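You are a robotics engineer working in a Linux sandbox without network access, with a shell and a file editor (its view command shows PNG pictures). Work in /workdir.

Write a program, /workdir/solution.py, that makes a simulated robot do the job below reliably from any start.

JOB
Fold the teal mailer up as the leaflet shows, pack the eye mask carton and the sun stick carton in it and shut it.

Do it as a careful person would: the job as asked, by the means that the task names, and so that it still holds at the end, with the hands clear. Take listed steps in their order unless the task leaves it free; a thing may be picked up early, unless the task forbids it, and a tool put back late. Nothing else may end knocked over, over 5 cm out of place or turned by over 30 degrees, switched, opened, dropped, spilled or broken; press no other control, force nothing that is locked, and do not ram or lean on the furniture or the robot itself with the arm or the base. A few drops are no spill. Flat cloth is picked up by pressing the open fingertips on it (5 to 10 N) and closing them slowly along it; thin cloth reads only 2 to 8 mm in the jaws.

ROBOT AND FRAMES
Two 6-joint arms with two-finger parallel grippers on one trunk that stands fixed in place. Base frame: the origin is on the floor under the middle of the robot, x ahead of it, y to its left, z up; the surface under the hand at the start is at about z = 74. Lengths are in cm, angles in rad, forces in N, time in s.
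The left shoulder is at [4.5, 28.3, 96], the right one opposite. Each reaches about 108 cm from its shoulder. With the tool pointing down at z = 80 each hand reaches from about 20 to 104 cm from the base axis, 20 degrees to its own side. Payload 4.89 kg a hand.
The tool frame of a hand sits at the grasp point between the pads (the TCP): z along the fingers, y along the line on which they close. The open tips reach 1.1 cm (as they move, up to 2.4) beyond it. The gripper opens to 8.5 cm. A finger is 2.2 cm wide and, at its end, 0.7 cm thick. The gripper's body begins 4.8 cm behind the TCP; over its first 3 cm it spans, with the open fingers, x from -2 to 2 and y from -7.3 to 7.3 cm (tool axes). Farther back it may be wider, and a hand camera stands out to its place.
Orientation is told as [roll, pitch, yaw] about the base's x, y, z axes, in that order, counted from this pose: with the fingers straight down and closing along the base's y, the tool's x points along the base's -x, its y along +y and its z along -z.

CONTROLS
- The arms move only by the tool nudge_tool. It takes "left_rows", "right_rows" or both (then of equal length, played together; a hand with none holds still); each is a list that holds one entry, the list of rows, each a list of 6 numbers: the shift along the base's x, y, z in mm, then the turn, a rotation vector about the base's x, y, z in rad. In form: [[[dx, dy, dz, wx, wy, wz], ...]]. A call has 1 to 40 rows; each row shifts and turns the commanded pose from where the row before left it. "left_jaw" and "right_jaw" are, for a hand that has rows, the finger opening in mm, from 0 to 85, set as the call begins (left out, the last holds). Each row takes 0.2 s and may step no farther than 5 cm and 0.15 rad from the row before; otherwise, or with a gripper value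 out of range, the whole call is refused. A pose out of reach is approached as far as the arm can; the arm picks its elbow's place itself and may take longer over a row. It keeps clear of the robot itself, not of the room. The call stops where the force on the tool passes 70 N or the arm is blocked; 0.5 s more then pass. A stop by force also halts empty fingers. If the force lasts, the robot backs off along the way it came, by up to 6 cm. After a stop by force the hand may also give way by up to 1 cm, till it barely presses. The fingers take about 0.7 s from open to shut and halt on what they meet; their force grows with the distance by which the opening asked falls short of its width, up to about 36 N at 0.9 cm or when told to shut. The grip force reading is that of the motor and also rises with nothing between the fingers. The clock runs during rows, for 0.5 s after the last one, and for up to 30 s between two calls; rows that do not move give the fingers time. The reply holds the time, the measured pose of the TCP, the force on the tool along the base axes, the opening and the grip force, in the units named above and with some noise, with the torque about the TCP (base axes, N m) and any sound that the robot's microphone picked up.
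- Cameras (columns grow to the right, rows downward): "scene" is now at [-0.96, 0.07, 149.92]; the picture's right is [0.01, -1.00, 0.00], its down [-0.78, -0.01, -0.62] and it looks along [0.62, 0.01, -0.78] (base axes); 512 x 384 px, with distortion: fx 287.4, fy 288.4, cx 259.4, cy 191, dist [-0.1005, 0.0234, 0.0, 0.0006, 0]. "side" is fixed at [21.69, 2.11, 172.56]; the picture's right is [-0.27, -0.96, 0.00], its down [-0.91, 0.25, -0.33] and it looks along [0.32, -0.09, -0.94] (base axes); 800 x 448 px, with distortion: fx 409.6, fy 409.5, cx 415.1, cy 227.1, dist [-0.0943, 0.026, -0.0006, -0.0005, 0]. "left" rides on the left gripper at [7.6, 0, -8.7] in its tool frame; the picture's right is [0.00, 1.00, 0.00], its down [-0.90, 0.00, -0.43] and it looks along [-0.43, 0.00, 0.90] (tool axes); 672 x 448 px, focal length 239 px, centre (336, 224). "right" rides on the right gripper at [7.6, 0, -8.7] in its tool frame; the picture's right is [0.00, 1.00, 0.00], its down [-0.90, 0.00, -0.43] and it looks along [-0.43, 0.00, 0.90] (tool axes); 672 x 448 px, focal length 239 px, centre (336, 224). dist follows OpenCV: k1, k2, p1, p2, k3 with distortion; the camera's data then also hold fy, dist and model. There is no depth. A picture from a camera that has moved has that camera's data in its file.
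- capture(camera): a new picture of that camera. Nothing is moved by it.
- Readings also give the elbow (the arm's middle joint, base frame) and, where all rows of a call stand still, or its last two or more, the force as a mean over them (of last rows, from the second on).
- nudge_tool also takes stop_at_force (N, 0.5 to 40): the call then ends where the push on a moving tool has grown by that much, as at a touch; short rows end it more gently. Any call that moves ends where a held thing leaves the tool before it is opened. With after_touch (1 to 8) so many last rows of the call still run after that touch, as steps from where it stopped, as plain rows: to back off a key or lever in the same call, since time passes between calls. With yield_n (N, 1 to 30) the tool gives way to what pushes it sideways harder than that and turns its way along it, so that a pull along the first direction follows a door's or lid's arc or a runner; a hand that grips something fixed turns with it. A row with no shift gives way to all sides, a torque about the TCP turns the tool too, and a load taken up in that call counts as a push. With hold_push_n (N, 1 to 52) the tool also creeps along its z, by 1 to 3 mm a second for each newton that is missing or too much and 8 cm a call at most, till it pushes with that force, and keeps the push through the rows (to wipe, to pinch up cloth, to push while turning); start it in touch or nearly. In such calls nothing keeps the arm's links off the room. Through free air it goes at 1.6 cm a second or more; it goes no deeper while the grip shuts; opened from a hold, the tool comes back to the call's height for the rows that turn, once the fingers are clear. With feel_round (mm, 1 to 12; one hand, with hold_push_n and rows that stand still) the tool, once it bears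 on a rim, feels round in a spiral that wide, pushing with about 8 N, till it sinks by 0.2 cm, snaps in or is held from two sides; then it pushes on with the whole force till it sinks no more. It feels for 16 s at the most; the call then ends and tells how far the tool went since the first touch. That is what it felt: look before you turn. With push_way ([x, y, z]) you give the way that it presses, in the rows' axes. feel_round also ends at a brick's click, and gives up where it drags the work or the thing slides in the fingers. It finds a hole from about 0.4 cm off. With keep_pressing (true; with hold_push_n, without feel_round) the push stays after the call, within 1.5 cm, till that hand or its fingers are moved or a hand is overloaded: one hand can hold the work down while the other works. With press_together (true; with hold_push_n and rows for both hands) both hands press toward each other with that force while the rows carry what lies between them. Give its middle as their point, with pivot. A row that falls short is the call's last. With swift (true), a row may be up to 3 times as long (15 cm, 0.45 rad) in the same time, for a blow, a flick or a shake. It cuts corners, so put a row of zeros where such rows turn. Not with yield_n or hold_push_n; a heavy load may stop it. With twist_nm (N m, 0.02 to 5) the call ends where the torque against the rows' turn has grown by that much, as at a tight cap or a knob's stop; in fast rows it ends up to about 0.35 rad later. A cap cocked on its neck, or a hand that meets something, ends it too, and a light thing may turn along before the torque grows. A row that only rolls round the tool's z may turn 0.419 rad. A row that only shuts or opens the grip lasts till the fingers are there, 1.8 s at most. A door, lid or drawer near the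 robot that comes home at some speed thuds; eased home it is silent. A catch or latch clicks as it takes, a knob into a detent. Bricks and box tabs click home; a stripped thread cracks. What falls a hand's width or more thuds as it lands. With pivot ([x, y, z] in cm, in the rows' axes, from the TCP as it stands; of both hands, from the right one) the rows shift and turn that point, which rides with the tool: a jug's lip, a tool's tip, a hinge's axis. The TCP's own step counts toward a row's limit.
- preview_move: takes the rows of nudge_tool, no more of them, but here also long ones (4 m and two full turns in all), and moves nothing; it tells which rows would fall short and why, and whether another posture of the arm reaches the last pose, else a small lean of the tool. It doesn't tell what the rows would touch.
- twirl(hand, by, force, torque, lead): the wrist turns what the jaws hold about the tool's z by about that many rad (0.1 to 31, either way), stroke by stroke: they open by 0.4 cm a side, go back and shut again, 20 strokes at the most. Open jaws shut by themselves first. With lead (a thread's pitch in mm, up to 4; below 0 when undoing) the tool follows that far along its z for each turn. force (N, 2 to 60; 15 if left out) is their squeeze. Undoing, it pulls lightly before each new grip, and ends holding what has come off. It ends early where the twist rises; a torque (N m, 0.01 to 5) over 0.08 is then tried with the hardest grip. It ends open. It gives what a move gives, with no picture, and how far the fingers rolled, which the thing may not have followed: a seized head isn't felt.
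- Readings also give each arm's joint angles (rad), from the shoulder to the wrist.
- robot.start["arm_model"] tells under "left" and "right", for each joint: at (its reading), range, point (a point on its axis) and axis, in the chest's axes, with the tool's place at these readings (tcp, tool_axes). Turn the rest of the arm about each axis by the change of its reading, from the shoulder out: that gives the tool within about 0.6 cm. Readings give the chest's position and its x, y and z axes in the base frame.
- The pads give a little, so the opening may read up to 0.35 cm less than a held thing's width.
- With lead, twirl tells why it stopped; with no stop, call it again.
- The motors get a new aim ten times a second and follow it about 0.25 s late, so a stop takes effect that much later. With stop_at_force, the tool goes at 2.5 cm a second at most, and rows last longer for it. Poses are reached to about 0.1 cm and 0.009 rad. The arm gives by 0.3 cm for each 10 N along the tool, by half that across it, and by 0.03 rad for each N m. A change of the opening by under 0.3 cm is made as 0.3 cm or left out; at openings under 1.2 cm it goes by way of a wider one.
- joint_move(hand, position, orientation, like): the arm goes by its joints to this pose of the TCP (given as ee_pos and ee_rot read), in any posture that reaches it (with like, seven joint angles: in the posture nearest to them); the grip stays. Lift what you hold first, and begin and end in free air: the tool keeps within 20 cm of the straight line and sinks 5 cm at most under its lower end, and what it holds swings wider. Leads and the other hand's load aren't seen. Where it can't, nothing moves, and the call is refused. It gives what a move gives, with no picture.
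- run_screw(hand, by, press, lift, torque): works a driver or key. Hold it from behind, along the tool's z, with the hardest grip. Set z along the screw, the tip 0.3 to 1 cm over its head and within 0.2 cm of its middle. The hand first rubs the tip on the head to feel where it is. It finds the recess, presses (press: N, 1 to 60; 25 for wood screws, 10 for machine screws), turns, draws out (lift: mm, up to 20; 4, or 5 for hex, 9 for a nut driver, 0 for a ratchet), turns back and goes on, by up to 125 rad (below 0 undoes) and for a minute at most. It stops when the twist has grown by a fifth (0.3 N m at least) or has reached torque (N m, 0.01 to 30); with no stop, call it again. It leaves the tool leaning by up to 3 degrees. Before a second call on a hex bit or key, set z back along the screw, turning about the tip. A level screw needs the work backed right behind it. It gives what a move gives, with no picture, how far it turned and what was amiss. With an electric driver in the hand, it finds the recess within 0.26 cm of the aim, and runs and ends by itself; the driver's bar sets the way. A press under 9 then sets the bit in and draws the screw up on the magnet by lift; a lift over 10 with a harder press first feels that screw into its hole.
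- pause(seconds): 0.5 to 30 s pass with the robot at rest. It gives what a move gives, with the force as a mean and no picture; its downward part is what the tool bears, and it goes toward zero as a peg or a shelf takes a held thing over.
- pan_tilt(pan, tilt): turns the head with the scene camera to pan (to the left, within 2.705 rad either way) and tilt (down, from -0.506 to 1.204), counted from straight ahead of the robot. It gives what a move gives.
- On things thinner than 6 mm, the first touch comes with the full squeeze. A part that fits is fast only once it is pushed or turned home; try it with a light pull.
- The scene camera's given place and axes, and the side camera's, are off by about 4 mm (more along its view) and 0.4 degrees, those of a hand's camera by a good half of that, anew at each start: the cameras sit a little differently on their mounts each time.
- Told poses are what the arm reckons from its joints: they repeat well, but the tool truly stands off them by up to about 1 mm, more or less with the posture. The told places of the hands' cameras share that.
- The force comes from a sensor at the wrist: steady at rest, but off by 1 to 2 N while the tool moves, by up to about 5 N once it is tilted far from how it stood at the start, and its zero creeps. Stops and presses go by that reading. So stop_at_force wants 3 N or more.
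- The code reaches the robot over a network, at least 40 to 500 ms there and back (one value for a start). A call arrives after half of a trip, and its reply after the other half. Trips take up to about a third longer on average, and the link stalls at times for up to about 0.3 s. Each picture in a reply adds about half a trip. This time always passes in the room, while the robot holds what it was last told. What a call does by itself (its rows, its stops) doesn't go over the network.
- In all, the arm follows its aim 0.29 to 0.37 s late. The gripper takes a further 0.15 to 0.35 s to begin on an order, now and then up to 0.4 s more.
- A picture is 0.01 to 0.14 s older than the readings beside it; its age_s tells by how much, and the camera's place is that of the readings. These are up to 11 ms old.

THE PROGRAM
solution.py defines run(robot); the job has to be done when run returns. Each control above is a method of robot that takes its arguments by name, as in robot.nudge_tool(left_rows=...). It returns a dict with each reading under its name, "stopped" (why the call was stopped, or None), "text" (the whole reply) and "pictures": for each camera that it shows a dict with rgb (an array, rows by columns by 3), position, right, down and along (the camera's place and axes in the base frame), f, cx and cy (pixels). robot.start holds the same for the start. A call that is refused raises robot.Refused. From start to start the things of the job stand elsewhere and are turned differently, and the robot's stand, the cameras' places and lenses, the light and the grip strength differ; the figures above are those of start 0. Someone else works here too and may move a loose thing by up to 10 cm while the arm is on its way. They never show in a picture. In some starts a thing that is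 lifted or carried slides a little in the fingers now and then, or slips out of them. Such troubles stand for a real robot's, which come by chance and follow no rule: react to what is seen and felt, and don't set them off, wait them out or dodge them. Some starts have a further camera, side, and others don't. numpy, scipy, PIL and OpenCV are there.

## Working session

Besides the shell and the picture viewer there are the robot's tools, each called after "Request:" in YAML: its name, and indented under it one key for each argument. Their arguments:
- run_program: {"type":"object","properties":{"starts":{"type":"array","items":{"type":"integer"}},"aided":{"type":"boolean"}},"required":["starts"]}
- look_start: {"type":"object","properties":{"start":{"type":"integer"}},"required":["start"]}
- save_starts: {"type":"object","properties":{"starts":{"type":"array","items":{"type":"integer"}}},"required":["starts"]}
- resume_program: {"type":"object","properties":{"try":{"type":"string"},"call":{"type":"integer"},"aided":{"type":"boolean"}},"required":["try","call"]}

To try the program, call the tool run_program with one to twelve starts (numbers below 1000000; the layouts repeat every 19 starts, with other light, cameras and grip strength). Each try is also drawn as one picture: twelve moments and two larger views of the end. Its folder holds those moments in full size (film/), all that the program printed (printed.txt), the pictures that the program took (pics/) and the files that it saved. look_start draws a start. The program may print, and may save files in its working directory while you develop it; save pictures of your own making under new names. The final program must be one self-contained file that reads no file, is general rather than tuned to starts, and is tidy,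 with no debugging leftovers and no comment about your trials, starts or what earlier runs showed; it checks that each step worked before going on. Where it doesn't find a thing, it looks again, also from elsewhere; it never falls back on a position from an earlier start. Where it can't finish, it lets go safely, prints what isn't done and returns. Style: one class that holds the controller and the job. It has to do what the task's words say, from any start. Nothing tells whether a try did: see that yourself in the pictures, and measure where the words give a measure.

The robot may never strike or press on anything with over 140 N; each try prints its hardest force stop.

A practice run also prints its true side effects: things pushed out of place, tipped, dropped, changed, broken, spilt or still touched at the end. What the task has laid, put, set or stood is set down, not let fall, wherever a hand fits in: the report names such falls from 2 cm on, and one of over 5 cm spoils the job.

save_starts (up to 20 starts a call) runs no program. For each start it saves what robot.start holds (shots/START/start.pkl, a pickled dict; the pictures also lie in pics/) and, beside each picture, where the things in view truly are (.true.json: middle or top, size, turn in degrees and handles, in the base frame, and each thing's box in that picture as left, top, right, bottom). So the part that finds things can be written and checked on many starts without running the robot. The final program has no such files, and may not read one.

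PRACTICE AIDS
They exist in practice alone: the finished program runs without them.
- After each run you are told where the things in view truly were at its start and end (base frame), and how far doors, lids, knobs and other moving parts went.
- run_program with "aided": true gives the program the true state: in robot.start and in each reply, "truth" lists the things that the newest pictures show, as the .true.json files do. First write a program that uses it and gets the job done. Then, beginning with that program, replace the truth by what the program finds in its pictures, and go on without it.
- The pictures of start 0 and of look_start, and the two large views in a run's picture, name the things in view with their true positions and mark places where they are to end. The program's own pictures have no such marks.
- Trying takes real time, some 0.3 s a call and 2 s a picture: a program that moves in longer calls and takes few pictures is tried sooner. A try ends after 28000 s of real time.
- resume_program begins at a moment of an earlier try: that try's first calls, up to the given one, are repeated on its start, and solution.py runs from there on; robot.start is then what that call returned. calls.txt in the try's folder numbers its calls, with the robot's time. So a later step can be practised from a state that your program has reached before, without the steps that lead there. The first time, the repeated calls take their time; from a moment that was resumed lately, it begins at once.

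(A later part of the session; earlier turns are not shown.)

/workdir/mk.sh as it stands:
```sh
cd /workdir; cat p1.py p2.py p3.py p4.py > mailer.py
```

```bash
cd /workdir && cat p3.py
```

```text
    # ---- Handling the cartons ----

    def carton_gap(self, name, points):
        """How far places on the table are from a carton."""
        x, y, yaw = self.cartons[name]
        local = abs((points[..., :2] - (x, y)) @ turn(Z, yaw)[:2, :2]) - np.array(CARTONS[name][1:]) / 2
        return np.linalg.norm(np.maximum(local, 0), axis=-1)

    def seek_carton(self, name):
        if not any(self.find_carton(name, views) for views in self.look_over_table()):
            raise RuntimeError(f'the {name} could not be found')

    def over_carton(self, name, place, roll, height):
        """The TCP's pose when the carton in the jaws has its bottom at this height over the table."""
        tip, tool = opened([*place[:2], self.pose[2] + height + .8], turn(Z, roll) @ DOWN, CARTONS[name][2])
        return tip + TIP * Z, tool

    def pick_up(self, name):
        """Takes a carton by its long sides, after a last look from just above it. Gives the hand."""
        width = CARTONS[name][2]
        for _ in range(6):
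            place = self.cartons[name]
            k = 1 if place[1] < self.pose[1] else -1
            tcp, tool = self.over_carton(name, place, 50 * k + wrap(place[2] - 50 * k, 180), 6)
            above = [(np.r_[tcp[:2], self.aim[k][0][2]], tool)] if self.aim[k][0][2] > tcp[2] + 5 else []
            self.move({k: above + [(tcp, tool)]}, {k: min(8.5, width + 3.5)})
            if not self.find_carton(name, [self.view(k)]):
                self.seek_carton(name)
                continue
            change = self.cartons[name] - place
            if np.linalg.norm(change[:2]) > 1.5 or abs(wrap(change[2], 180)) > 10:
                continue
            place, roll = self.cartons[name], 50 * k + wrap(place[2] - 50 * k, 180) + wrap(change[2], 180)
            unloaded = self.load(k)
            self.move({k: [self.over_carton(name, place, roll, height) for height in (2.5, .7)]}, step=2)
            if self.load(k) - unloaded < 4:
                self.move({k: [self.over_carton(name, place, roll, 0)]})
                self.jaw(k, width - .5)
                if abs(self.width(k) - width) < .4:
                    self.carrying = k
                    return k
            self.jaw(k, min(8.5, width + 3.5))
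            self.move({k: [self.over_carton(name, place, roll, 6)]})
        raise RuntimeError(f'the {name} could not be gripped')

    def carry(self, name, k, path, **pace):
        """Carries the carton along TCP poses. If it gets lost, opens the jaws and says False."""
        try:
            self.move({k: path}, **pace)
            if abs(self.width(k) - CARTONS[name][2]) < .4:
                return True
        except RuntimeError as stop:
            if 'held thing' not in str(stop):
                raise
        self.carrying = None
        return False

    def set_aside(self, name, swept):
        """Moves a carton to the nearest bare place that is well clear of the blank's way."""
        room = np.hypot(*CARTONS[name][1:]) / 2
        for _ in range(3):
            k = self.pick_up(name)
            place = self.cartons[name]
            spare = np.min([distance_to(swept) * CELL - room - 3.5, distance_to(self.clutter) * CELL - room - 3,
                            distance_to(~self.table) * CELL - room - 2.5,
                            *(self.carton_gap(other, GRID) - room - 4 for other in CARTONS if other != name),
                            88 - self.stretch(k, GRID), k * (self.pose[1] - GRID[..., 1])], axis=0)
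            merit = 20 * np.minimum(spare, 0) - np.linalg.norm(GRID - place[:2], axis=-1)
            spot = GRID.reshape(-1, 2)[merit.argmax()]
            roll = math.degrees(self.coordinates(k, *self.aim[k])[-1])
            path = [self.over_carton(name, place, roll, 2.2), self.over_carton(name, spot, 0, 2.2)]
            if self.carry(name, k, path, step=3) and self.carry(name, k, [self.over_carton(name, spot, 0, 0)], step=.6):
                self.carrying = None
                self.jaw(k, min(8.5, CARTONS[name][2] + 2))
                self.move({k: [self.over_carton(name, spot, 0, 9)]})
                if self.find_carton(name, [self.view(k)]):
                    return
            self.seek_carton(name)
        raise RuntimeError(f'the {name} could not be set aside')

    def make_room(self, path):
        """Sets aside any carton that lies in the mailer's way or close to its last pose."""
        swept, last = self.sweep(path), self.sweep(path[-1:])
        for name in CARTONS:
            if self.carton_gap(name, GRID[swept]).min() < 1.2 or self.carton_gap(name, GRID[last]).min() < 2.7:
                self.set_aside(name, swept)

    # ---- Putting the blank at the table's edge, where fingers can get under its flaps ----

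    @staticmethod
    def stretch(k, points):
        """How far places are from the axis about which this arm swings."""
        return np.linalg.norm(points[..., :2] - (6, -42 * k), axis=-1)

    def sweep(self, poses):
        """The part of the table map that the mailer covers in these poses."""
        covered = np.zeros(GRID.shape[:2], np.uint8)
        for polygon in panels(self.folds):
            for corners in placed(polygon, poses):
                cv2.fillPoly(covered, [np.rint((corners[:, 1::-1] - GRID[0, 0, ::-1]) / CELL).astype(np.int32)], 1)
        return covered > 0

    def inset(self, points):
        """How far places are behind the table's front edge."""
        return points[..., 0] - self.edge[0] - self.edge[1] * points[..., 1]

    def folding_place(self, y):
        return np.array([self.edge[0] + self.edge[1] * y + INSET, y, self.pose[2],
                         self.pose[3] + wrap(-90 - math.degrees(math.atan(self.edge[1])) - self.pose[3])])

    @staticmethod
    def cage(yaw):
        """The two opposite inner corners of the blank that lie most to the left and the right."""
        corner = min((CORNER * (i, j, 1) for i in HANDS for j in HANDS), key=lambda c: (turn(Z, yaw) @ c)[1])
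        return {k: k * corner for k in HANDS}

    def plan_slide(self):
        """Poses that lead the blank to its folding place clear of other things, and of the cartons if they can.

        Gives them, how many of them make the next stroke, and the corners to hold in it."""
        first, square = self.pose, self.folding_place(0)[3]
        regrip = square + math.copysign(88, first[3] - square) if abs(first[3] - square) > 98 else square
        cages = self.cage((first[3] + regrip) / 2), self.cage((regrip + square) / 2)
        outline = np.vstack([along_outline(p, 3) @ p for p in panels({})])
        outline = outline[np.maximum(abs(outline[:, 0]) - 9.4, abs(outline[:, 1] - 5) - 15.5) > 0]
        room = distance_to(self.clutter) * CELL

        def poses(plan):
            goal = self.folding_place(np.clip(plan[0], -2, 2))
            last = goal + (RUN_UP, 0, 0, 0)
            shares = np.sort(np.clip(plan[1:3] / 30 + (.3, .7), 0, 1))
            bends = [first + (last - first) * share + (*offset, 0, 0) for share, offset in zip(shares, (plan[3:5], plan[5:]))]
            keys = [first, *bends, last]
            return np.vstack([*(np.linspace(a, b, 12, endpoint=False) for a, b in zip(keys, keys[1:])), last, goal])

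        def costs(paths):
            points = placed(outline, paths)
            early = (abs(paths[:, :-1, 3:] - square) > abs(regrip - square))
            tight = np.maximum(0, 3 - np.where(on_map(self.table, points), on_map(room, points), 3)).max(-1)[:, :-1]
            tight += np.maximum(0, 7 - self.inset(placed([(0, 5, 0)], paths[:, :-1])[:, :, 0]))
            for k in HANDS:
                finger = np.where(early, *(placed([1.12 * cage[k]], paths[:, :-1])[:, :, 0] for cage in cages))
                tight += np.maximum(0, 2 - self.inset(finger)) + np.maximum(0, self.stretch(k, finger) - 88)
                tight += np.maximum(0, 7 - on_map(room, finger)) / 3
            gaps = np.array([self.carton_gap(name, points).min(-1) for name in CARTONS])
            in_way = (gaps.min(-1) < 2) | (gaps[..., -1] < 3.5)
            length = np.linalg.norm(np.diff(paths[..., :2], axis=1), axis=-1).sum(-1)
            return 10 * tight.sum(-1) + 40 * in_way.sum(0) + length + abs(paths[:, -1, 1])

        random, best = np.random.default_rng(0), np.zeros(7)
        for spread in (9, 9, 6, 4, 2.5, 1.5):
            plans = best + spread * random.normal(size=(300, 7)) * np.linspace(0, 1.3, 300)[:, None]
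            best = plans[costs(np.array([poses(plan) for plan in plans])).argmin()]
        path = poses(best)
        count = len(path) - 1 if regrip == square else 1 + np.argmax(abs(path[:, 3] - square) <= 88)
        return path, count, cages[0]

    def stroke(self, corners, path):
        """Slides the blank through poses with a fingertip in each of two inner corners.

        Says False, with the blank untouched, if it or a carton no longer lies where it was seen."""
        tool = lean(0, 0, 90 * round((180 - (path[0][3] + path[-1][3]) / 2) / 90))
        table = {k: self.pose[2] for k in HANDS}

        def lead(stations, **pace):
            paths = {k: [] for k in HANDS}
            for pose, gap, height in stations:
                for k, corner in corners.items():
                    tip = corner + np.sign(corner) * (bulge(tool, X) + gap, bulge(tool, Y) + gap, 0)
                    paths[k].append((np.r_[placed([tip], pose)[0, :2], table[k] + height + TIP], turn(Z, pose[3]) @ tool))
            self.move(paths, {k: 0 for k in HANDS}, **pace)

        lead([(path[0], 1.2, 20), (path[0], 1.2, 5)])
        views, cartons = self.views(), dict(self.cartons)
        if not self.locate(views, {}, (), 0, 0) or np.linalg.norm((self.pose - path[0]) / (1, 1, 1, 2)) > 2 or any(
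                self.find_carton(name, views) and math.dist(self.cartons[name][:2], cartons[name][:2]) > 2.5 for name in CARTONS):
            return False
        lead([(self.pose, 1.2, 1)])
        unloaded = {k: self.load(k) for k in HANDS}
        for _ in range(8):
            lead([(self.pose, 1.2, -.2)], step=.6)
            short = [k for k in HANDS if self.load(k) - unloaded[k] < 2]
            table.update({k: table[k] - .15 if k in short else self.measured(k)[0][2] - TIP for k in HANDS})
            if not short:
                break
        if short or abs(table[-1] - table[1]) > .27:
            return False
        self.pose[2] = (table[-1] + table[1]) / 2
        lead([(self.pose, 1.2, -.12), (self.pose, .05, -.12)], step=.5)
        lead([(pose, .05, -.12) for pose in path[1:]], step=1.5, swing=.09)
        self.pose = np.r_[path[-1][:2], self.pose[2], path[-1][3]]
        tips = {k: self.to_mailer(*self.measured(k))[0] for k in HANDS}
        lead([(self.pose, .6, .2), (self.pose, .8, 3)], step=1)
        if corners[-1][1] == corners[1][1]:
            lag = (tips[-1] + tips[1]) / 2 - (0, CORNER[1] + bulge(tool, Y), 0)
            self.pose[:2] = placed([lag], self.pose)[0, :2]
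            self.pose[3] += math.degrees((tips[1] - tips[-1])[1] / (tips[1] - tips[-1])[0])
        return True

    def calibrate(self, views):
        """Corrects the cameras' told places by the blank, whose pose the fingers have just felt."""
        fits = [self.fit_mailer([view], self.pose, {}) for view in views]
        if any(misfit > .2 or np.linalg.norm((pose - self.pose) / (1, 1, 1, 2)) > 1.3 for pose, _, misfit in fits):
            return False
        for k, view, (pose, _, _) in zip(HANDS, views, fits):
            self.camera_error[k][:2] += (self.pose - pose)[:2]
            view['eye'][:2] += (self.pose - pose)[:2]
        return True

    def place_blank(self):
        self.survey()
        for _ in range(9):
            goal = self.folding_place(self.pose[1])
            lined_up = abs(goal[3] - self.pose[3]) < 5 and abs(goal[1]) < 3.2 and self.pose[0] > goal[0]
            if lined_up:
                path, count, corners = np.linspace(self.pose, goal, 12), 12, {k: CORNER * (k, 1, 1) for k in HANDS}
            else:
                path, count, corners = self.plan_slide()
            self.make_room(path)
            if not self.stroke(corners, path[:count]):
                self.survey()
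                continue
            views = self.look_at_mailer()
            if lined_up and self.calibrate(views) and self.find_edge(views, 2) and abs(self.inset(self.pose) - INSET) < .8:
                return
            if not self.locate(views, {}):
                self.survey()
        raise RuntimeError("the blank could not be slid to the table's edge")
```

```bash
cd /workdir && cat lrun.py c9.py lall.sh dev.py; diff old/034/p4.py p4.py | head -220
```

```text
import sys,os,time,pickle; sys.path.insert(0,'/workdir')
import lsim,dev
s=int(sys.argv[1]); first=int(sys.argv[2]) if len(sys.argv)>2 else 0; last=int(sys.argv[3]) if len(sys.argv)>3 else 99
os.makedirs(f'/workdir/l/{s}',exist_ok=True); os.chdir(f'/workdir/l/{s}'); t=time.time(); r=lsim.Sim(s); st=None
if first: st='state%d.pkl'%(first-1); r.load(pickle.load(open(st,'rb'))[1])
dev.run(r,st,first,last); print('real %.0f s'%(time.time()-t)); r.render(); r.render(-60,50); r.save(f'/workdir/v/l{s}.png',2)
import sys,os,pickle; sys.path.insert(0,'/workdir')
import lsim,dev,numpy as np
s=int(sys.argv[1]); first=int(sys.argv[2]); r=lsim.Sim(s); os.chdir(f'/workdir/l/{s}'); st='state%d.pkl'%(first-1); r.load(pickle.load(open(st,'rb'))[1]); dev.Dev.quiet=True
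nudge=r.nudge_tool
def f(**k):
    x=nudge(**k); A=r.angles(); print('   ',' '.join('%s=%.0f'%(n,A[n]) for n in sys.argv[3].split(',')),r.d.body('base').xpos[:2].round(3)*100,' '.join('%s:%.1f'%(k.replace('left_','l.').replace('right_','r.'),v) for k,v in r.touch.items())); r.touch={}
    if len(sys.argv)>4: r.render(*eval(sys.argv[4]),W=300,H=240)
    return x
r.nudge_tool=f; dev.run(r,st,first,first+1)
if len(sys.argv)>4: r.save(cols=5)
# usage: lall.sh first last starts...
cd /workdir; f=$1; l=$2; shift; shift
echo $@ | tr ' ' '\n' | OMP_NUM_THREADS=1 xargs -P2 -I{} sh -c "python lrun.py {} $f $l > v/l{}.txt 2>&1"
"""Debug subclass: logs estimates against the truth, saves views and state."""
import pickle, time, sys, os
from mailer import *
import mailer
from lib1 import SHORT
np.set_printoptions(precision=2,suppress=True,linewidth=220)
NAME={'teal mailer '+a:b for a,b in [('front wall','front'),('back wall','back'),('lid','lid'),('tuck flap','tuck')]}
for h in('left','right'):
    NAME.update({f'teal mailer {h} {a}':f'{h} {b}' for a,b in [('outer wall',)*2,('wall top',)*2,('inner wall',)*2,('front ear',)*2,('back ear',)*2,('lid wing','wing')]})
AB={v:SHORT[k] for k,v in NAME.items()}
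def frames():
    f=sys._getframe()
    while f: yield f; f=f.f_back
class Spy:
    owner=None
    def __init__(s,r): s.r=r; s.start=r.start; s.Refused=r.Refused; s.T={}; s.n=0; s.pics=[]; s.fmax={'left':0,'right':0}; s.note(r.start)
    def note(s,x):
        for t in x.get('truth',[]) or []: s.T[t['name']]=t
        for h in s.fmax:
            if h+'_force' in x: s.fmax[h]=max(s.fmax[h],np.linalg.norm(x[h+'_force']))
        if x.get('stopped'): print('   call',s.n,'STOP',x['stopped'][:110])
        for l in x.get('text','').split('\n'):
            if any(w in l for w in('heard','reach','short','clear of')): print('   call',s.n,l[:150])
        return x
    def __getattr__(s,n):
        def f(**k):
            s.n+=1; x=s.note(getattr(s.r,n)(**k))
            if n=='capture': s.pics.append((k['camera'],x['pictures'][k['camera']]))
            elif s.owner: s.owner.trace(x,k)
            return x
        return f
class Dev(MailerPacker):
    quiet=False
    def __init__(s,r): s.raw=r; super().__init__(Spy(r)); s.looks=0; s.robot.owner=s; s.tr=open('trace.txt','w',buffering=1)
    def truth(s):
        T=s.robot.T; m=T.get('teal mailer')
        return (np.r_[m['centre'][:2],74,m['yaw']],{v:T[k]['now'] for k,v in NAME.items() if k in T}) if m else (None,{})
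    def trace(s,x,k):
        p,A=s.truth(); o='%d t%.0f L%d'%(s.robot.n,x['clock'],next((f.f_lineno for f in frames() if f.f_code.co_filename.endswith('mailer.py') and f.f_code.co_name not in('move','go','go_both','shift','jaw','wait','lead','carry','withdraw')),0)); old=s.reading; s.reading=x
        for j,h in HANDS.items():
            F=turn(Z,-s.pose[3])@x[h+'_force']
            if h+'_rows' in k or np.linalg.norm(F)>3: o+=' %s(%.1f %.1f %.1f)F(%.0f %.0f %.0f)w%.1f'%(h[0],*s.to_mailer(*s.measured(j))[0],*F,x[h+'_width'])
        if p is not None: o+=' | box %.1f %.1f %.0f t%s '%(*(turn(Z,-s.pose[3])@(p-s.pose)[:3])[:2],wrap(p[3]-s.pose[3]),s.robot.T['teal mailer'].get('tilt',''))+' '.join('%s=%.0f'%(AB[n],v) for n,v in A.items() if abs(v-s.lastA.get(n,0))>1.5)
        s.lastA={n:v if abs(v-s.lastA.get(n,0))>1.5 else s.lastA.get(n,0) for n,v in {**s.lastA,**A}.items()}
        s.reading=old; s.tr.write(o+(' STOP' if x.get('stopped') else '')+(' click' if 'click' in x['text'] else '')+'\n')
    lastA={}
    def log(s,*a): print('[%d t%.0f]'%(s.robot.n,s.reading['clock']),*a)
    def state(s): return {k:v for k,v in s.__dict__.items() if k not in('robot','raw','reading','tr')}
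    def locate(s,views,folds,*a):
        before=s.pose.copy(); ok=super().locate(views,folds,*a); p,A=s.truth(); s.looks+=1
        if not s.quiet: pickle.dump(dict(pics=s.robot.pics[-2:],before=before,asked=folds,pose=s.pose,folds=s.folds,truth=(p,A),T=s.robot.T,err=s.camera_error,wood=s.wood,call=s.robot.n),open('look%02d.pkl'%s.looks,'wb'))
        e='' if p is None else 'err %.2f %.2f %.1f'%(*(s.pose-p)[:2],wrap((s.pose-p)[3]))
        s.log('locate',int(ok),'mis %.2f'%s.mis,'(%.1f %.1f %.2f %.1f)'%tuple(s.pose),e,' '.join('%s=%.0f'%(AB[k],v)+('/%.0f'%A[k] if k in A else '') for k,v in s.folds.items() if a and k in a[0]))
        return ok
    def lies_flat(s,views,c):
        r=super().lies_flat(views,c)
        if r: s.log('FLAT',c)
        return r
    def fit_mailer(s,*a):
        r=super().fit_mailer(*a); s.mis=r[2]; return r
    def calibrate(s,views):
        ok=super().calibrate(views); p,_=s.truth(); s.log('calibrate',ok,s.camera_error[-1],s.camera_error[1],'pose',s.pose,'' if p is None else s.pose-p); return ok
    def find_edge(s,*a):
        ok=super().find_edge(*a); s.log('edge',ok,'%.2f %.2f'%(s.edge[0],math.degrees(s.edge[1]))); return ok
    def stroke(s,c,path):
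        ok=super().stroke(c,path); s.log('stroke',ok,path[0],'->',path[-1]); return ok
    def pick_up(s,name):
        k=super().pick_up(name); s.log('picked',name,k,s.cartons[name],'w',s.width(k)); return k
    def set_aside(s,name,sw):
        super().set_aside(name,sw); s.log('aside',name,s.cartons[name])
    def is_packed(s,name,views):
        ok=super().is_packed(name,views); s.log('packed',name,ok,np.array(s.robot.T.get(name,{}).get('centre',0))); return ok
    def steps(s):
        def wrapit(i,name,f):
            def g():
                try: f()
                finally:
                    s.log('== %d'%i,name,'Fmax %.0f %.0f'%tuple(s.robot.fmax.values())); s.robot.fmax={'left':0,'right':0}
                    if type(s.raw).__name__=='Sim': s.raw.report()
                if not s.quiet: pickle.dump((s.state(),s.raw.state() if type(s.raw).__name__=='Sim' else None),open('state%d.pkl'%i,'wb'))
            return name,g
        return [wrapit(i,*x) for i,x in enumerate(super().steps())][s.first:s.last]
    first=0; last=99; lenient=False
def run(robot,state=None,first=0,last=99,lenient=False):
    Dev.lenient=lenient; b=Dev(robot); b.first=first; b.last=last
    if state: b.__dict__.update(pickle.load(open(state,'rb'))[0]); b.first=first; b.last=last
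    b.run(); return b
def find_state(robot):
    import glob,re
    best=(1e9,None,0)
    for lg in glob.glob('/workdir/runs/*/log.txt'):
        for m in re.finditer(r'\[(\d+) t(\d+)\] == (\d+)',open(lg).read()):
            fn=os.path.dirname(lg)+'/state%s.pkl'%m[3]
            if abs(int(m[2])-robot.start['clock'])<8 and os.path.exists(fn):
                st=pickle.load(open(fn,'rb'))[0]; e=sum(np.linalg.norm(st['aim'][j][0]-robot.start[h+'_ee_pos']) for j,h in HANDS.items())+.05*abs(int(m[2])-robot.start['clock'])
                best=min(best,(e,fn,int(m[3])+1))
    return best
def real(robot,count=99,**k):
    import contextlib,traceback
    if robot.start['clock']>1 and 'state' not in k:
        e,k['state'],k['first']=find_state(robot); k['last']=k['first']+count; print('resumed',e,k)
    elif 'last' not in k: k['last']=count
    with open('log.txt','w',buffering=1) as f, contextlib.redirect_stdout(f):
        try: run(robot,**k)
        except Exception: traceback.print_exc(file=f)
    print(open('log.txt').read().strip().split('\n')[-1][:200])
11c11
<         holder, lifter, edge = lean(15, 180, 0), lean(50, 25, 205), -self.inset(self.pose)
---
>         holder, lifter, edge, width = lean(18, 180, 0), lean(50, 25, 205), -self.inset(self.pose), 6.6
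14c14,15
<             return opened(np.array([-1, edge, 0]) + turn(X, angle) @ Z * (.58 + height), turn(X, angle) @ holder, 4.6)
---
>             axes = turn(X, angle)
>             return opened(edge * Y + axes @ (-1, 1.1, .64 + height), axes @ holder, width)
21,22c22,23
<                      [((14, 22.3, 14), lean(10, 0, 230)), (under + (6, 2.5, 0), lifter)], {-1: 4.6, 1: 0})
<         self.go_both([rock(0, -.6), rock(20, -.6)], [(under + (5, 2, -2), lifter)], step=.7, swing=.07)
---
>                      [((14, 22.3, 14), lean(10, 0, 230)), (under + (6, 2.5, 0), lifter)], {-1: width, 1: 0})
>         self.go_both([rock(0, -.5), rock(20, -.5)], [(under + (5, 2, -2), lifter)], step=.7, swing=.07)
24,25c25,28
<         self.go(-1, rock(10, -.8), rock(-1.5, -1.2), step=.5, swing=.06)
<         self.go(1, *map(lift, (30, 40, 50, 60, 70, 80, 60, 45, 28)), lift(28, 17, 20), step=3)
---
>         self.go(-1, rock(10, -.5), rock(-1, -.52), step=.5, swing=.06)
>         self.go(1, *map(lift, (30, 40, 50, 60, 67, 74)), step=3)
>         self.wait(3)
>         self.go(1, *map(lift, (60, 45, 28)), lift(28, 17, 20), step=3)
70,71c73,76
<         """Bends both ears of one side inward, while the other hand presses on the floor."""
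<         holder = lean(14, side(-k, -22), side(-k, -45))
---
>         """Bends both ears of one side inward, while the other hand presses on the floor.
> 
>         That opens the walls a little, so each is nudged back: the front one itself, the back one by the wing."""
>         holder, pushers = lean(14, side(-k, -22), side(-k, -45)), {1: lean(50, side(k, 0), 270), -1: lean(50, side(k, 15), 270)}
74d78
<             pusher = lean(50, side(k, 0 if e > 0 else 15), 270)
77c81,85
<             return touching(point, pusher, k * X * sin(angle) - inward * cos(angle), .15 + gap)
---
>             return touching(point, pushers[e], k * X * sin(angle) - inward * cos(angle), .15 + gap)
> 
>         def nudge(e, angle, out=0.):
>             x, radius = (10.5, 11) if e > 0 else (8, 4.3)
>             return self.behind_wall(e, angle, k * (x + out), radius, pushers[e], 0)
88c96,100
<         self.shift(k, (k * 6, 0, 7))
---
>         if k > 0:
>             for e in (-1, 1):
>                 self.go(k, nudge(e, 90, 6), nudge(e, 66, 6), nudge(e, 66))
>                 self.go(k, nudge(e, 87.5 - e), nudge(e, 87.5 - e), nudge(e, 72), nudge(e, 72, 6), step=1.2)
>         self.shift(k, (k * 4, 0, 5))
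91,95c103,106
<     def grip_side(self, k, y, z, tilt, down):
<         """Pinches the ears or the rolled wall of one side from above and presses down a little."""
<         tool = lean(tilt, 270, 270)
<         tip = np.array([k * 8.98, y, z])
<         self.go(k, opened(tip - 10 * tool[:, 2] + (k * 2, 0, 0), tool, 3.2), opened(tip - 5.5 * tool[:, 2], tool, 3.2), jaw=3.2)
---
>     def pinch(self, k, y, z, tilt):
>         """Comes down astride the ears or the rolled wall of one side and shuts the jaws on them."""
>         tip, tool = np.array([k * 8.98, y, z]), lean(tilt, 270, 270)
>         self.go(k, opened(tip - 10 * tool[:, 2] + k * X, tool, 3.2), opened(tip - 5.5 * tool[:, 2], tool, 3.2), jaw=3.2)
100c111,133
<         self.go(k, (tip - down * Z, tool), step=.3)
---
>         self.go(k, (tip, tool))
> 
>     def grip_side(self, k):
>         """Holds the box down by a rolled wall."""
>         self.pinch(k, -1.6, 3, 15)
>         self.shift(k, -.25 * Z)
> 
>     def stand_walls_up(self):
>         """Holds the front and back walls upright by their left ears, pinched together and pushed down."""
>         def height():
>             return self.to_mailer(*self.measured(-1))[0][2]
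> 
>         for _ in range(3):
>             self.pinch(-1, .1, 1.7, 6)
>             for _ in range(4):
>                 if height() > 1 and self.load(-1) < 36:
>                     self.shift(-1, max(-1, .7 - height()) * Z, step=.3)
>             self.shift(-1, (height() - .45 - self.here(-1)[0][2]) * Z)
>             seen = self.locate([self.view(1)], {**self.folds, 'front': 88, 'back': 88}, ['front', 'back'], 0, 0)
>             if seen and min(self.folds['front'], self.folds['back']) > 85.5:
>                 return
>             self.jaw(-1, 3.2)
>         raise RuntimeError('the front and back walls could not be held upright')
112c145
<             edge = np.array([k * (9.32 + 12.3 * cos(angle)), -3.7, .15 + 12.3 * sin(angle)])
---
>             edge = np.array([k * (9.32 + 12.3 * cos(angle)), -3.5, .15 + 12.3 * sin(angle)])
144,145c177
<         """Pinched and pushed down, the left ears stand the front and back walls upright meanwhile."""
<         self.grip_side(-1, .05, 2, 5, 1.5)
---
>         self.stand_walls_up()
147c179
<         self.grip_side(1, -1.6, 3, 15, .25)
---
>         self.grip_side(1)
196c228
<             self.grip_side(-k, -1.6, 3, 15, .25)
---
>             self.grip_side(-k)
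214c246,247
<             if all(low < self.folds[name] < high for name, (low, high) in limits.items()):
---
>             if all(low < self.folds[name] < high for name, (low, high) in limits.items()) \
>                     and not any(self.lies_flat(views, name) for name in expected if name not in limits):
261,269c294,297
<         def behind(lid):
<             return finger(outside(lid, 7.6), np.interp(lid, (-30, 10), (0, 15)), width / 2 + .6)
< 
<         def astride(lid, tuck):
<             front, hinge, direction = outside(lid, 9.45, tuck, 3.2), outside(lid, 0), turn(X, lid) @ Z
<             foot = hinge + direction * ((front - hinge) @ direction)
<             rear = foot - direction * math.sqrt(width ** 2 - np.sum((front - foot) ** 2))
<             tilt = math.degrees(math.atan2((rear - front)[2], (rear - front)[1]))
<             return opened((rear + front) / 2, turn(X, tilt) @ upright, width)
---
>         def steer(lid, tuck, tilt=0):
>             """The front fingertip bears on the flap, with its outer edge at first and then with its inner."""
>             point = outside(lid, 9.45, tuck, np.interp(tuck, (75, 105), (3.7, 3.2)))
>             return finger(point, -tilt, width / 2 + np.interp(lid + tuck, (70, 110), (.7, 0)))
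277,285c305,309
<         start, tool = behind(min(0, self.folds['lid']) - 22)
<         self.go(1, ((16, 8, 26), upright), (start + (0, 1, 9), tool), (start + Y, tool), jaw=width)
<         self.go(1, *map(behind, (-30, -10, 10, 30, 45, 58, 45, 30, 12)), step=2.5)
<         self.shift(1, (0, -.5, 4.5), step=2.5)
<         start, tool = astride(26, 62)
<         self.go(1, (start + (0, 2, 2.5), tool), step=2.5)
<         self.go(1, (start + (0, 1.2, .4), tool), (start, tool), astride(33, 70), step=1)
<         self.go(1, astride(37, 85), astride(41, 100), astride(45, 109), astride(54, 110), astride(60, 110),
<                 astride(65, 108), press(66, 0), press(72, 22), step=.7)
---
>         start, tool = steer(self.folds['lid'] - 10, 45)
>         self.go(1, ((16, 8, 28), upright), (start + (0, 1, 7), tool), (start + Y, tool), jaw=width)
>         self.go(1, steer(-25, 50), steer(-10, 57), steer(5, 62), steer(20, 68), steer(32, 74), step=1.5)
>         self.go(1, steer(39, 84), steer(43, 98, 2), steer(46, 109, 7), steer(54, 110, 15), steer(60, 110, 21),
>                 steer(65, 108, 25), press(66, 0), press(72, 22), step=.7)
317,319c341,343
<         ear, square = (85, 30, 180), (90,)
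<         walls = dict(front=(76, 60, 100), back=(76, 60, 100))
<         left_ears = {**walls, 'left front ear': ear, 'left back ear': ear}
---
>         ear, square = (85,), (90,)
>         left_ears = {'front': (75, 60, 100), 'back': (75, 60, 100), 'left front ear': ear, 'left back ear': ear}
>         right_ears = {'front': (81, 74, 100), 'back': (81, 74, 100), 'right front ear': ear, 'right back ear': ear}
323c347
<             ('raise the back wall', fold(self.raise_back_wall, dict(back=(27, 19, 60)))),
---
>             ('raise the back wall', fold(self.raise_back_wall, dict(back=(27, 18, 60), lid=(0, -12, 12)))),
326c350
<             ('fold the right ears in', fold(lambda: self.fold_ears(1), {**walls, **both(front_ear=ear, back_ear=ear)})),
---
>             ('fold the right ears in', fold(lambda: self.fold_ears(1), right_ears)),
```

```bash
cd /workdir && sh mk.sh && ls l/8 && python c9.py 8 5 F,B,Lf,Lb,Ro,Rt,Ri,Lo 2>&1 | tail -50; cat l/8/trace.txt | head -40; grep -n "SHORT" lib1.py | head -3
```

```text
look01.pkl
look02.pkl
look03.pkl
look04.pkl
look05.pkl
look06.pkl
look07.pkl
look08.pkl
look09.pkl
look10.pkl
look11.pkl
look12.pkl
look13.pkl
look14.pkl
look15.pkl
state0.pkl
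state1.pkl
state2.pkl
state3.pkl
state4.pkl
state5.pkl
state6.pkl
state7.pkl
state8.pkl
state9.pkl
trace.txt
[1 t194] == 5 roll the side walls in Fmax 0 0
##  F=86 B=86 |  | 
Traceback (most recent call last):
  File "/workdir/c9.py", line 9, in <module>
    r.nudge_tool=f; dev.run(r,st,first,first+1)
                    ~~~~~~~^^^^^^^^^^^^^^^^^^^^
  File "/workdir/dev.py", line 87, in run
    b.run(); return b
    ~~~~~^^
  File "/workdir/mailer.py", line 1042, in run
    steps[0][1]()
    ~~~~~~~~~~~^^
  File "/workdir/dev.py", line 76, in g
    try: f()
         ~^^
  File "/workdir/mailer.py", line 1019, in <lambda>
    return lambda: self.fold(action, creases)
                   ~~~~~~~~~^^^^^^^^^^^^^^^^^
  File "/workdir/mailer.py", line 922, in fold
    action()
    ~~~~~~^^
  File "/workdir/mailer.py", line 857, in roll_sides
    self.stand_walls_up()
    ~~~~~~~~~~~~~~~~~~~^^
  File "/workdir/mailer.py", line 804, in stand_walls_up
    self.pinch(-1, .1, 1.7, 6)
    ~~~~~~~~~~^^^^^^^^^^^^^^^^
  File "/workdir/mailer.py", line 786, in pinch
    self.go(k, opened(tip - 10 * tool[:, 2] + k * X, tool, 3.2), opened(tip - 5.5 * tool[:, 2], tool, 3.2), jaw=3.2)
    ~~~~~~~^^^^^^^^^^^^^^^^^^^^^^^^^^^^^^^^^^^^^^^^^^^^^^^^^^^^^^^^^^^^^^^^^^^^^^^^^^^^^^^^^^^^^^^^^^^^^^^^^^^^^^^^^
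  File "/workdir/mailer.py", line 245, in go
    self.move({k: [self.to_base(*pose) for pose in path]}, None if jaw is None else {k: jaw}, **pace)
    ~~~~~~~~~^^^^^^^^^^^^^^^^^^^^^^^^^^^^^^^^^^^^^^^^^^^^^^^^^^^^^^^^^^^^^^^^^^^^^^^^^^^^^^^^^^^^^^^^
  File "/workdir/mailer.py", line 224, in move
    self.reading = self.robot.nudge_tool(**order)
                   ~~~~~~~~~~~~~~~~~~~~~^^^^^^^^^
  File "/workdir/dev.py", line 27, in f
    s.n+=1; x=s.note(getattr(s.r,n)(**k))
                     ~~~~~~~~~~~~~~^^^^^
  File "/workdir/c9.py", line 6, in f
    x=nudge(**k); A=r.angles(); print('   ',' '.join('%s=%.0f'%(n,A[n]) for n in sys.argv[3].split(',')),r.d.body('base').xpos[:2].round(3)*100,' '.join('%s:%.1f'%(k.replace('left_','l.').replace('right_','r.'),v) for k,v in r.touch.items())); r.touch={}
                                            ~~~~~~~~^^^^^^^^^^^^^^^^^^^^^^^^^^^^^^^^^^^^^^^^^^^^^^^^^^^^
  File "/workdir/c9.py", line 6, in <genexpr>
    x=nudge(**k); A=r.angles(); print('   ',' '.join('%s=%.0f'%(n,A[n]) for n in sys.argv[3].split(',')),r.d.body('base').xpos[:2].round(3)*100,' '.join('%s:%.1f'%(k.replace('left_','l.').replace('right_','r.'),v) for k,v in r.touch.items())); r.touch={}
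                                                                  ~^^^
KeyError: 'Lf'
2:SHORT={'teal mailer '+a:b for a,b in [('front wall','F'),('back wall','B'),('lid','lid'),('tuck flap','tuck'),('right outer wall','Ro'),('right wall top','Rt'),('right inner wall','Ri'),('left outer wall','Lo'),('left wall top','Lt'),('left inner wall','Li'),('right front ear','RFe'),('left front ear','LFe'),('right back ear','RBe'),('left back ear','LBe'),('right lid wing','Rw'),('left lid wing','Lw')]}
25:        print('  >>',tag,'t%.0f'%s.last['clock'],m.get('centre'),m.get('yaw'),m.get('tilt'),' '.join('%s=%.0f'%(v,T[k]['now']) for k,v in SHORT.items() if k in T))
```

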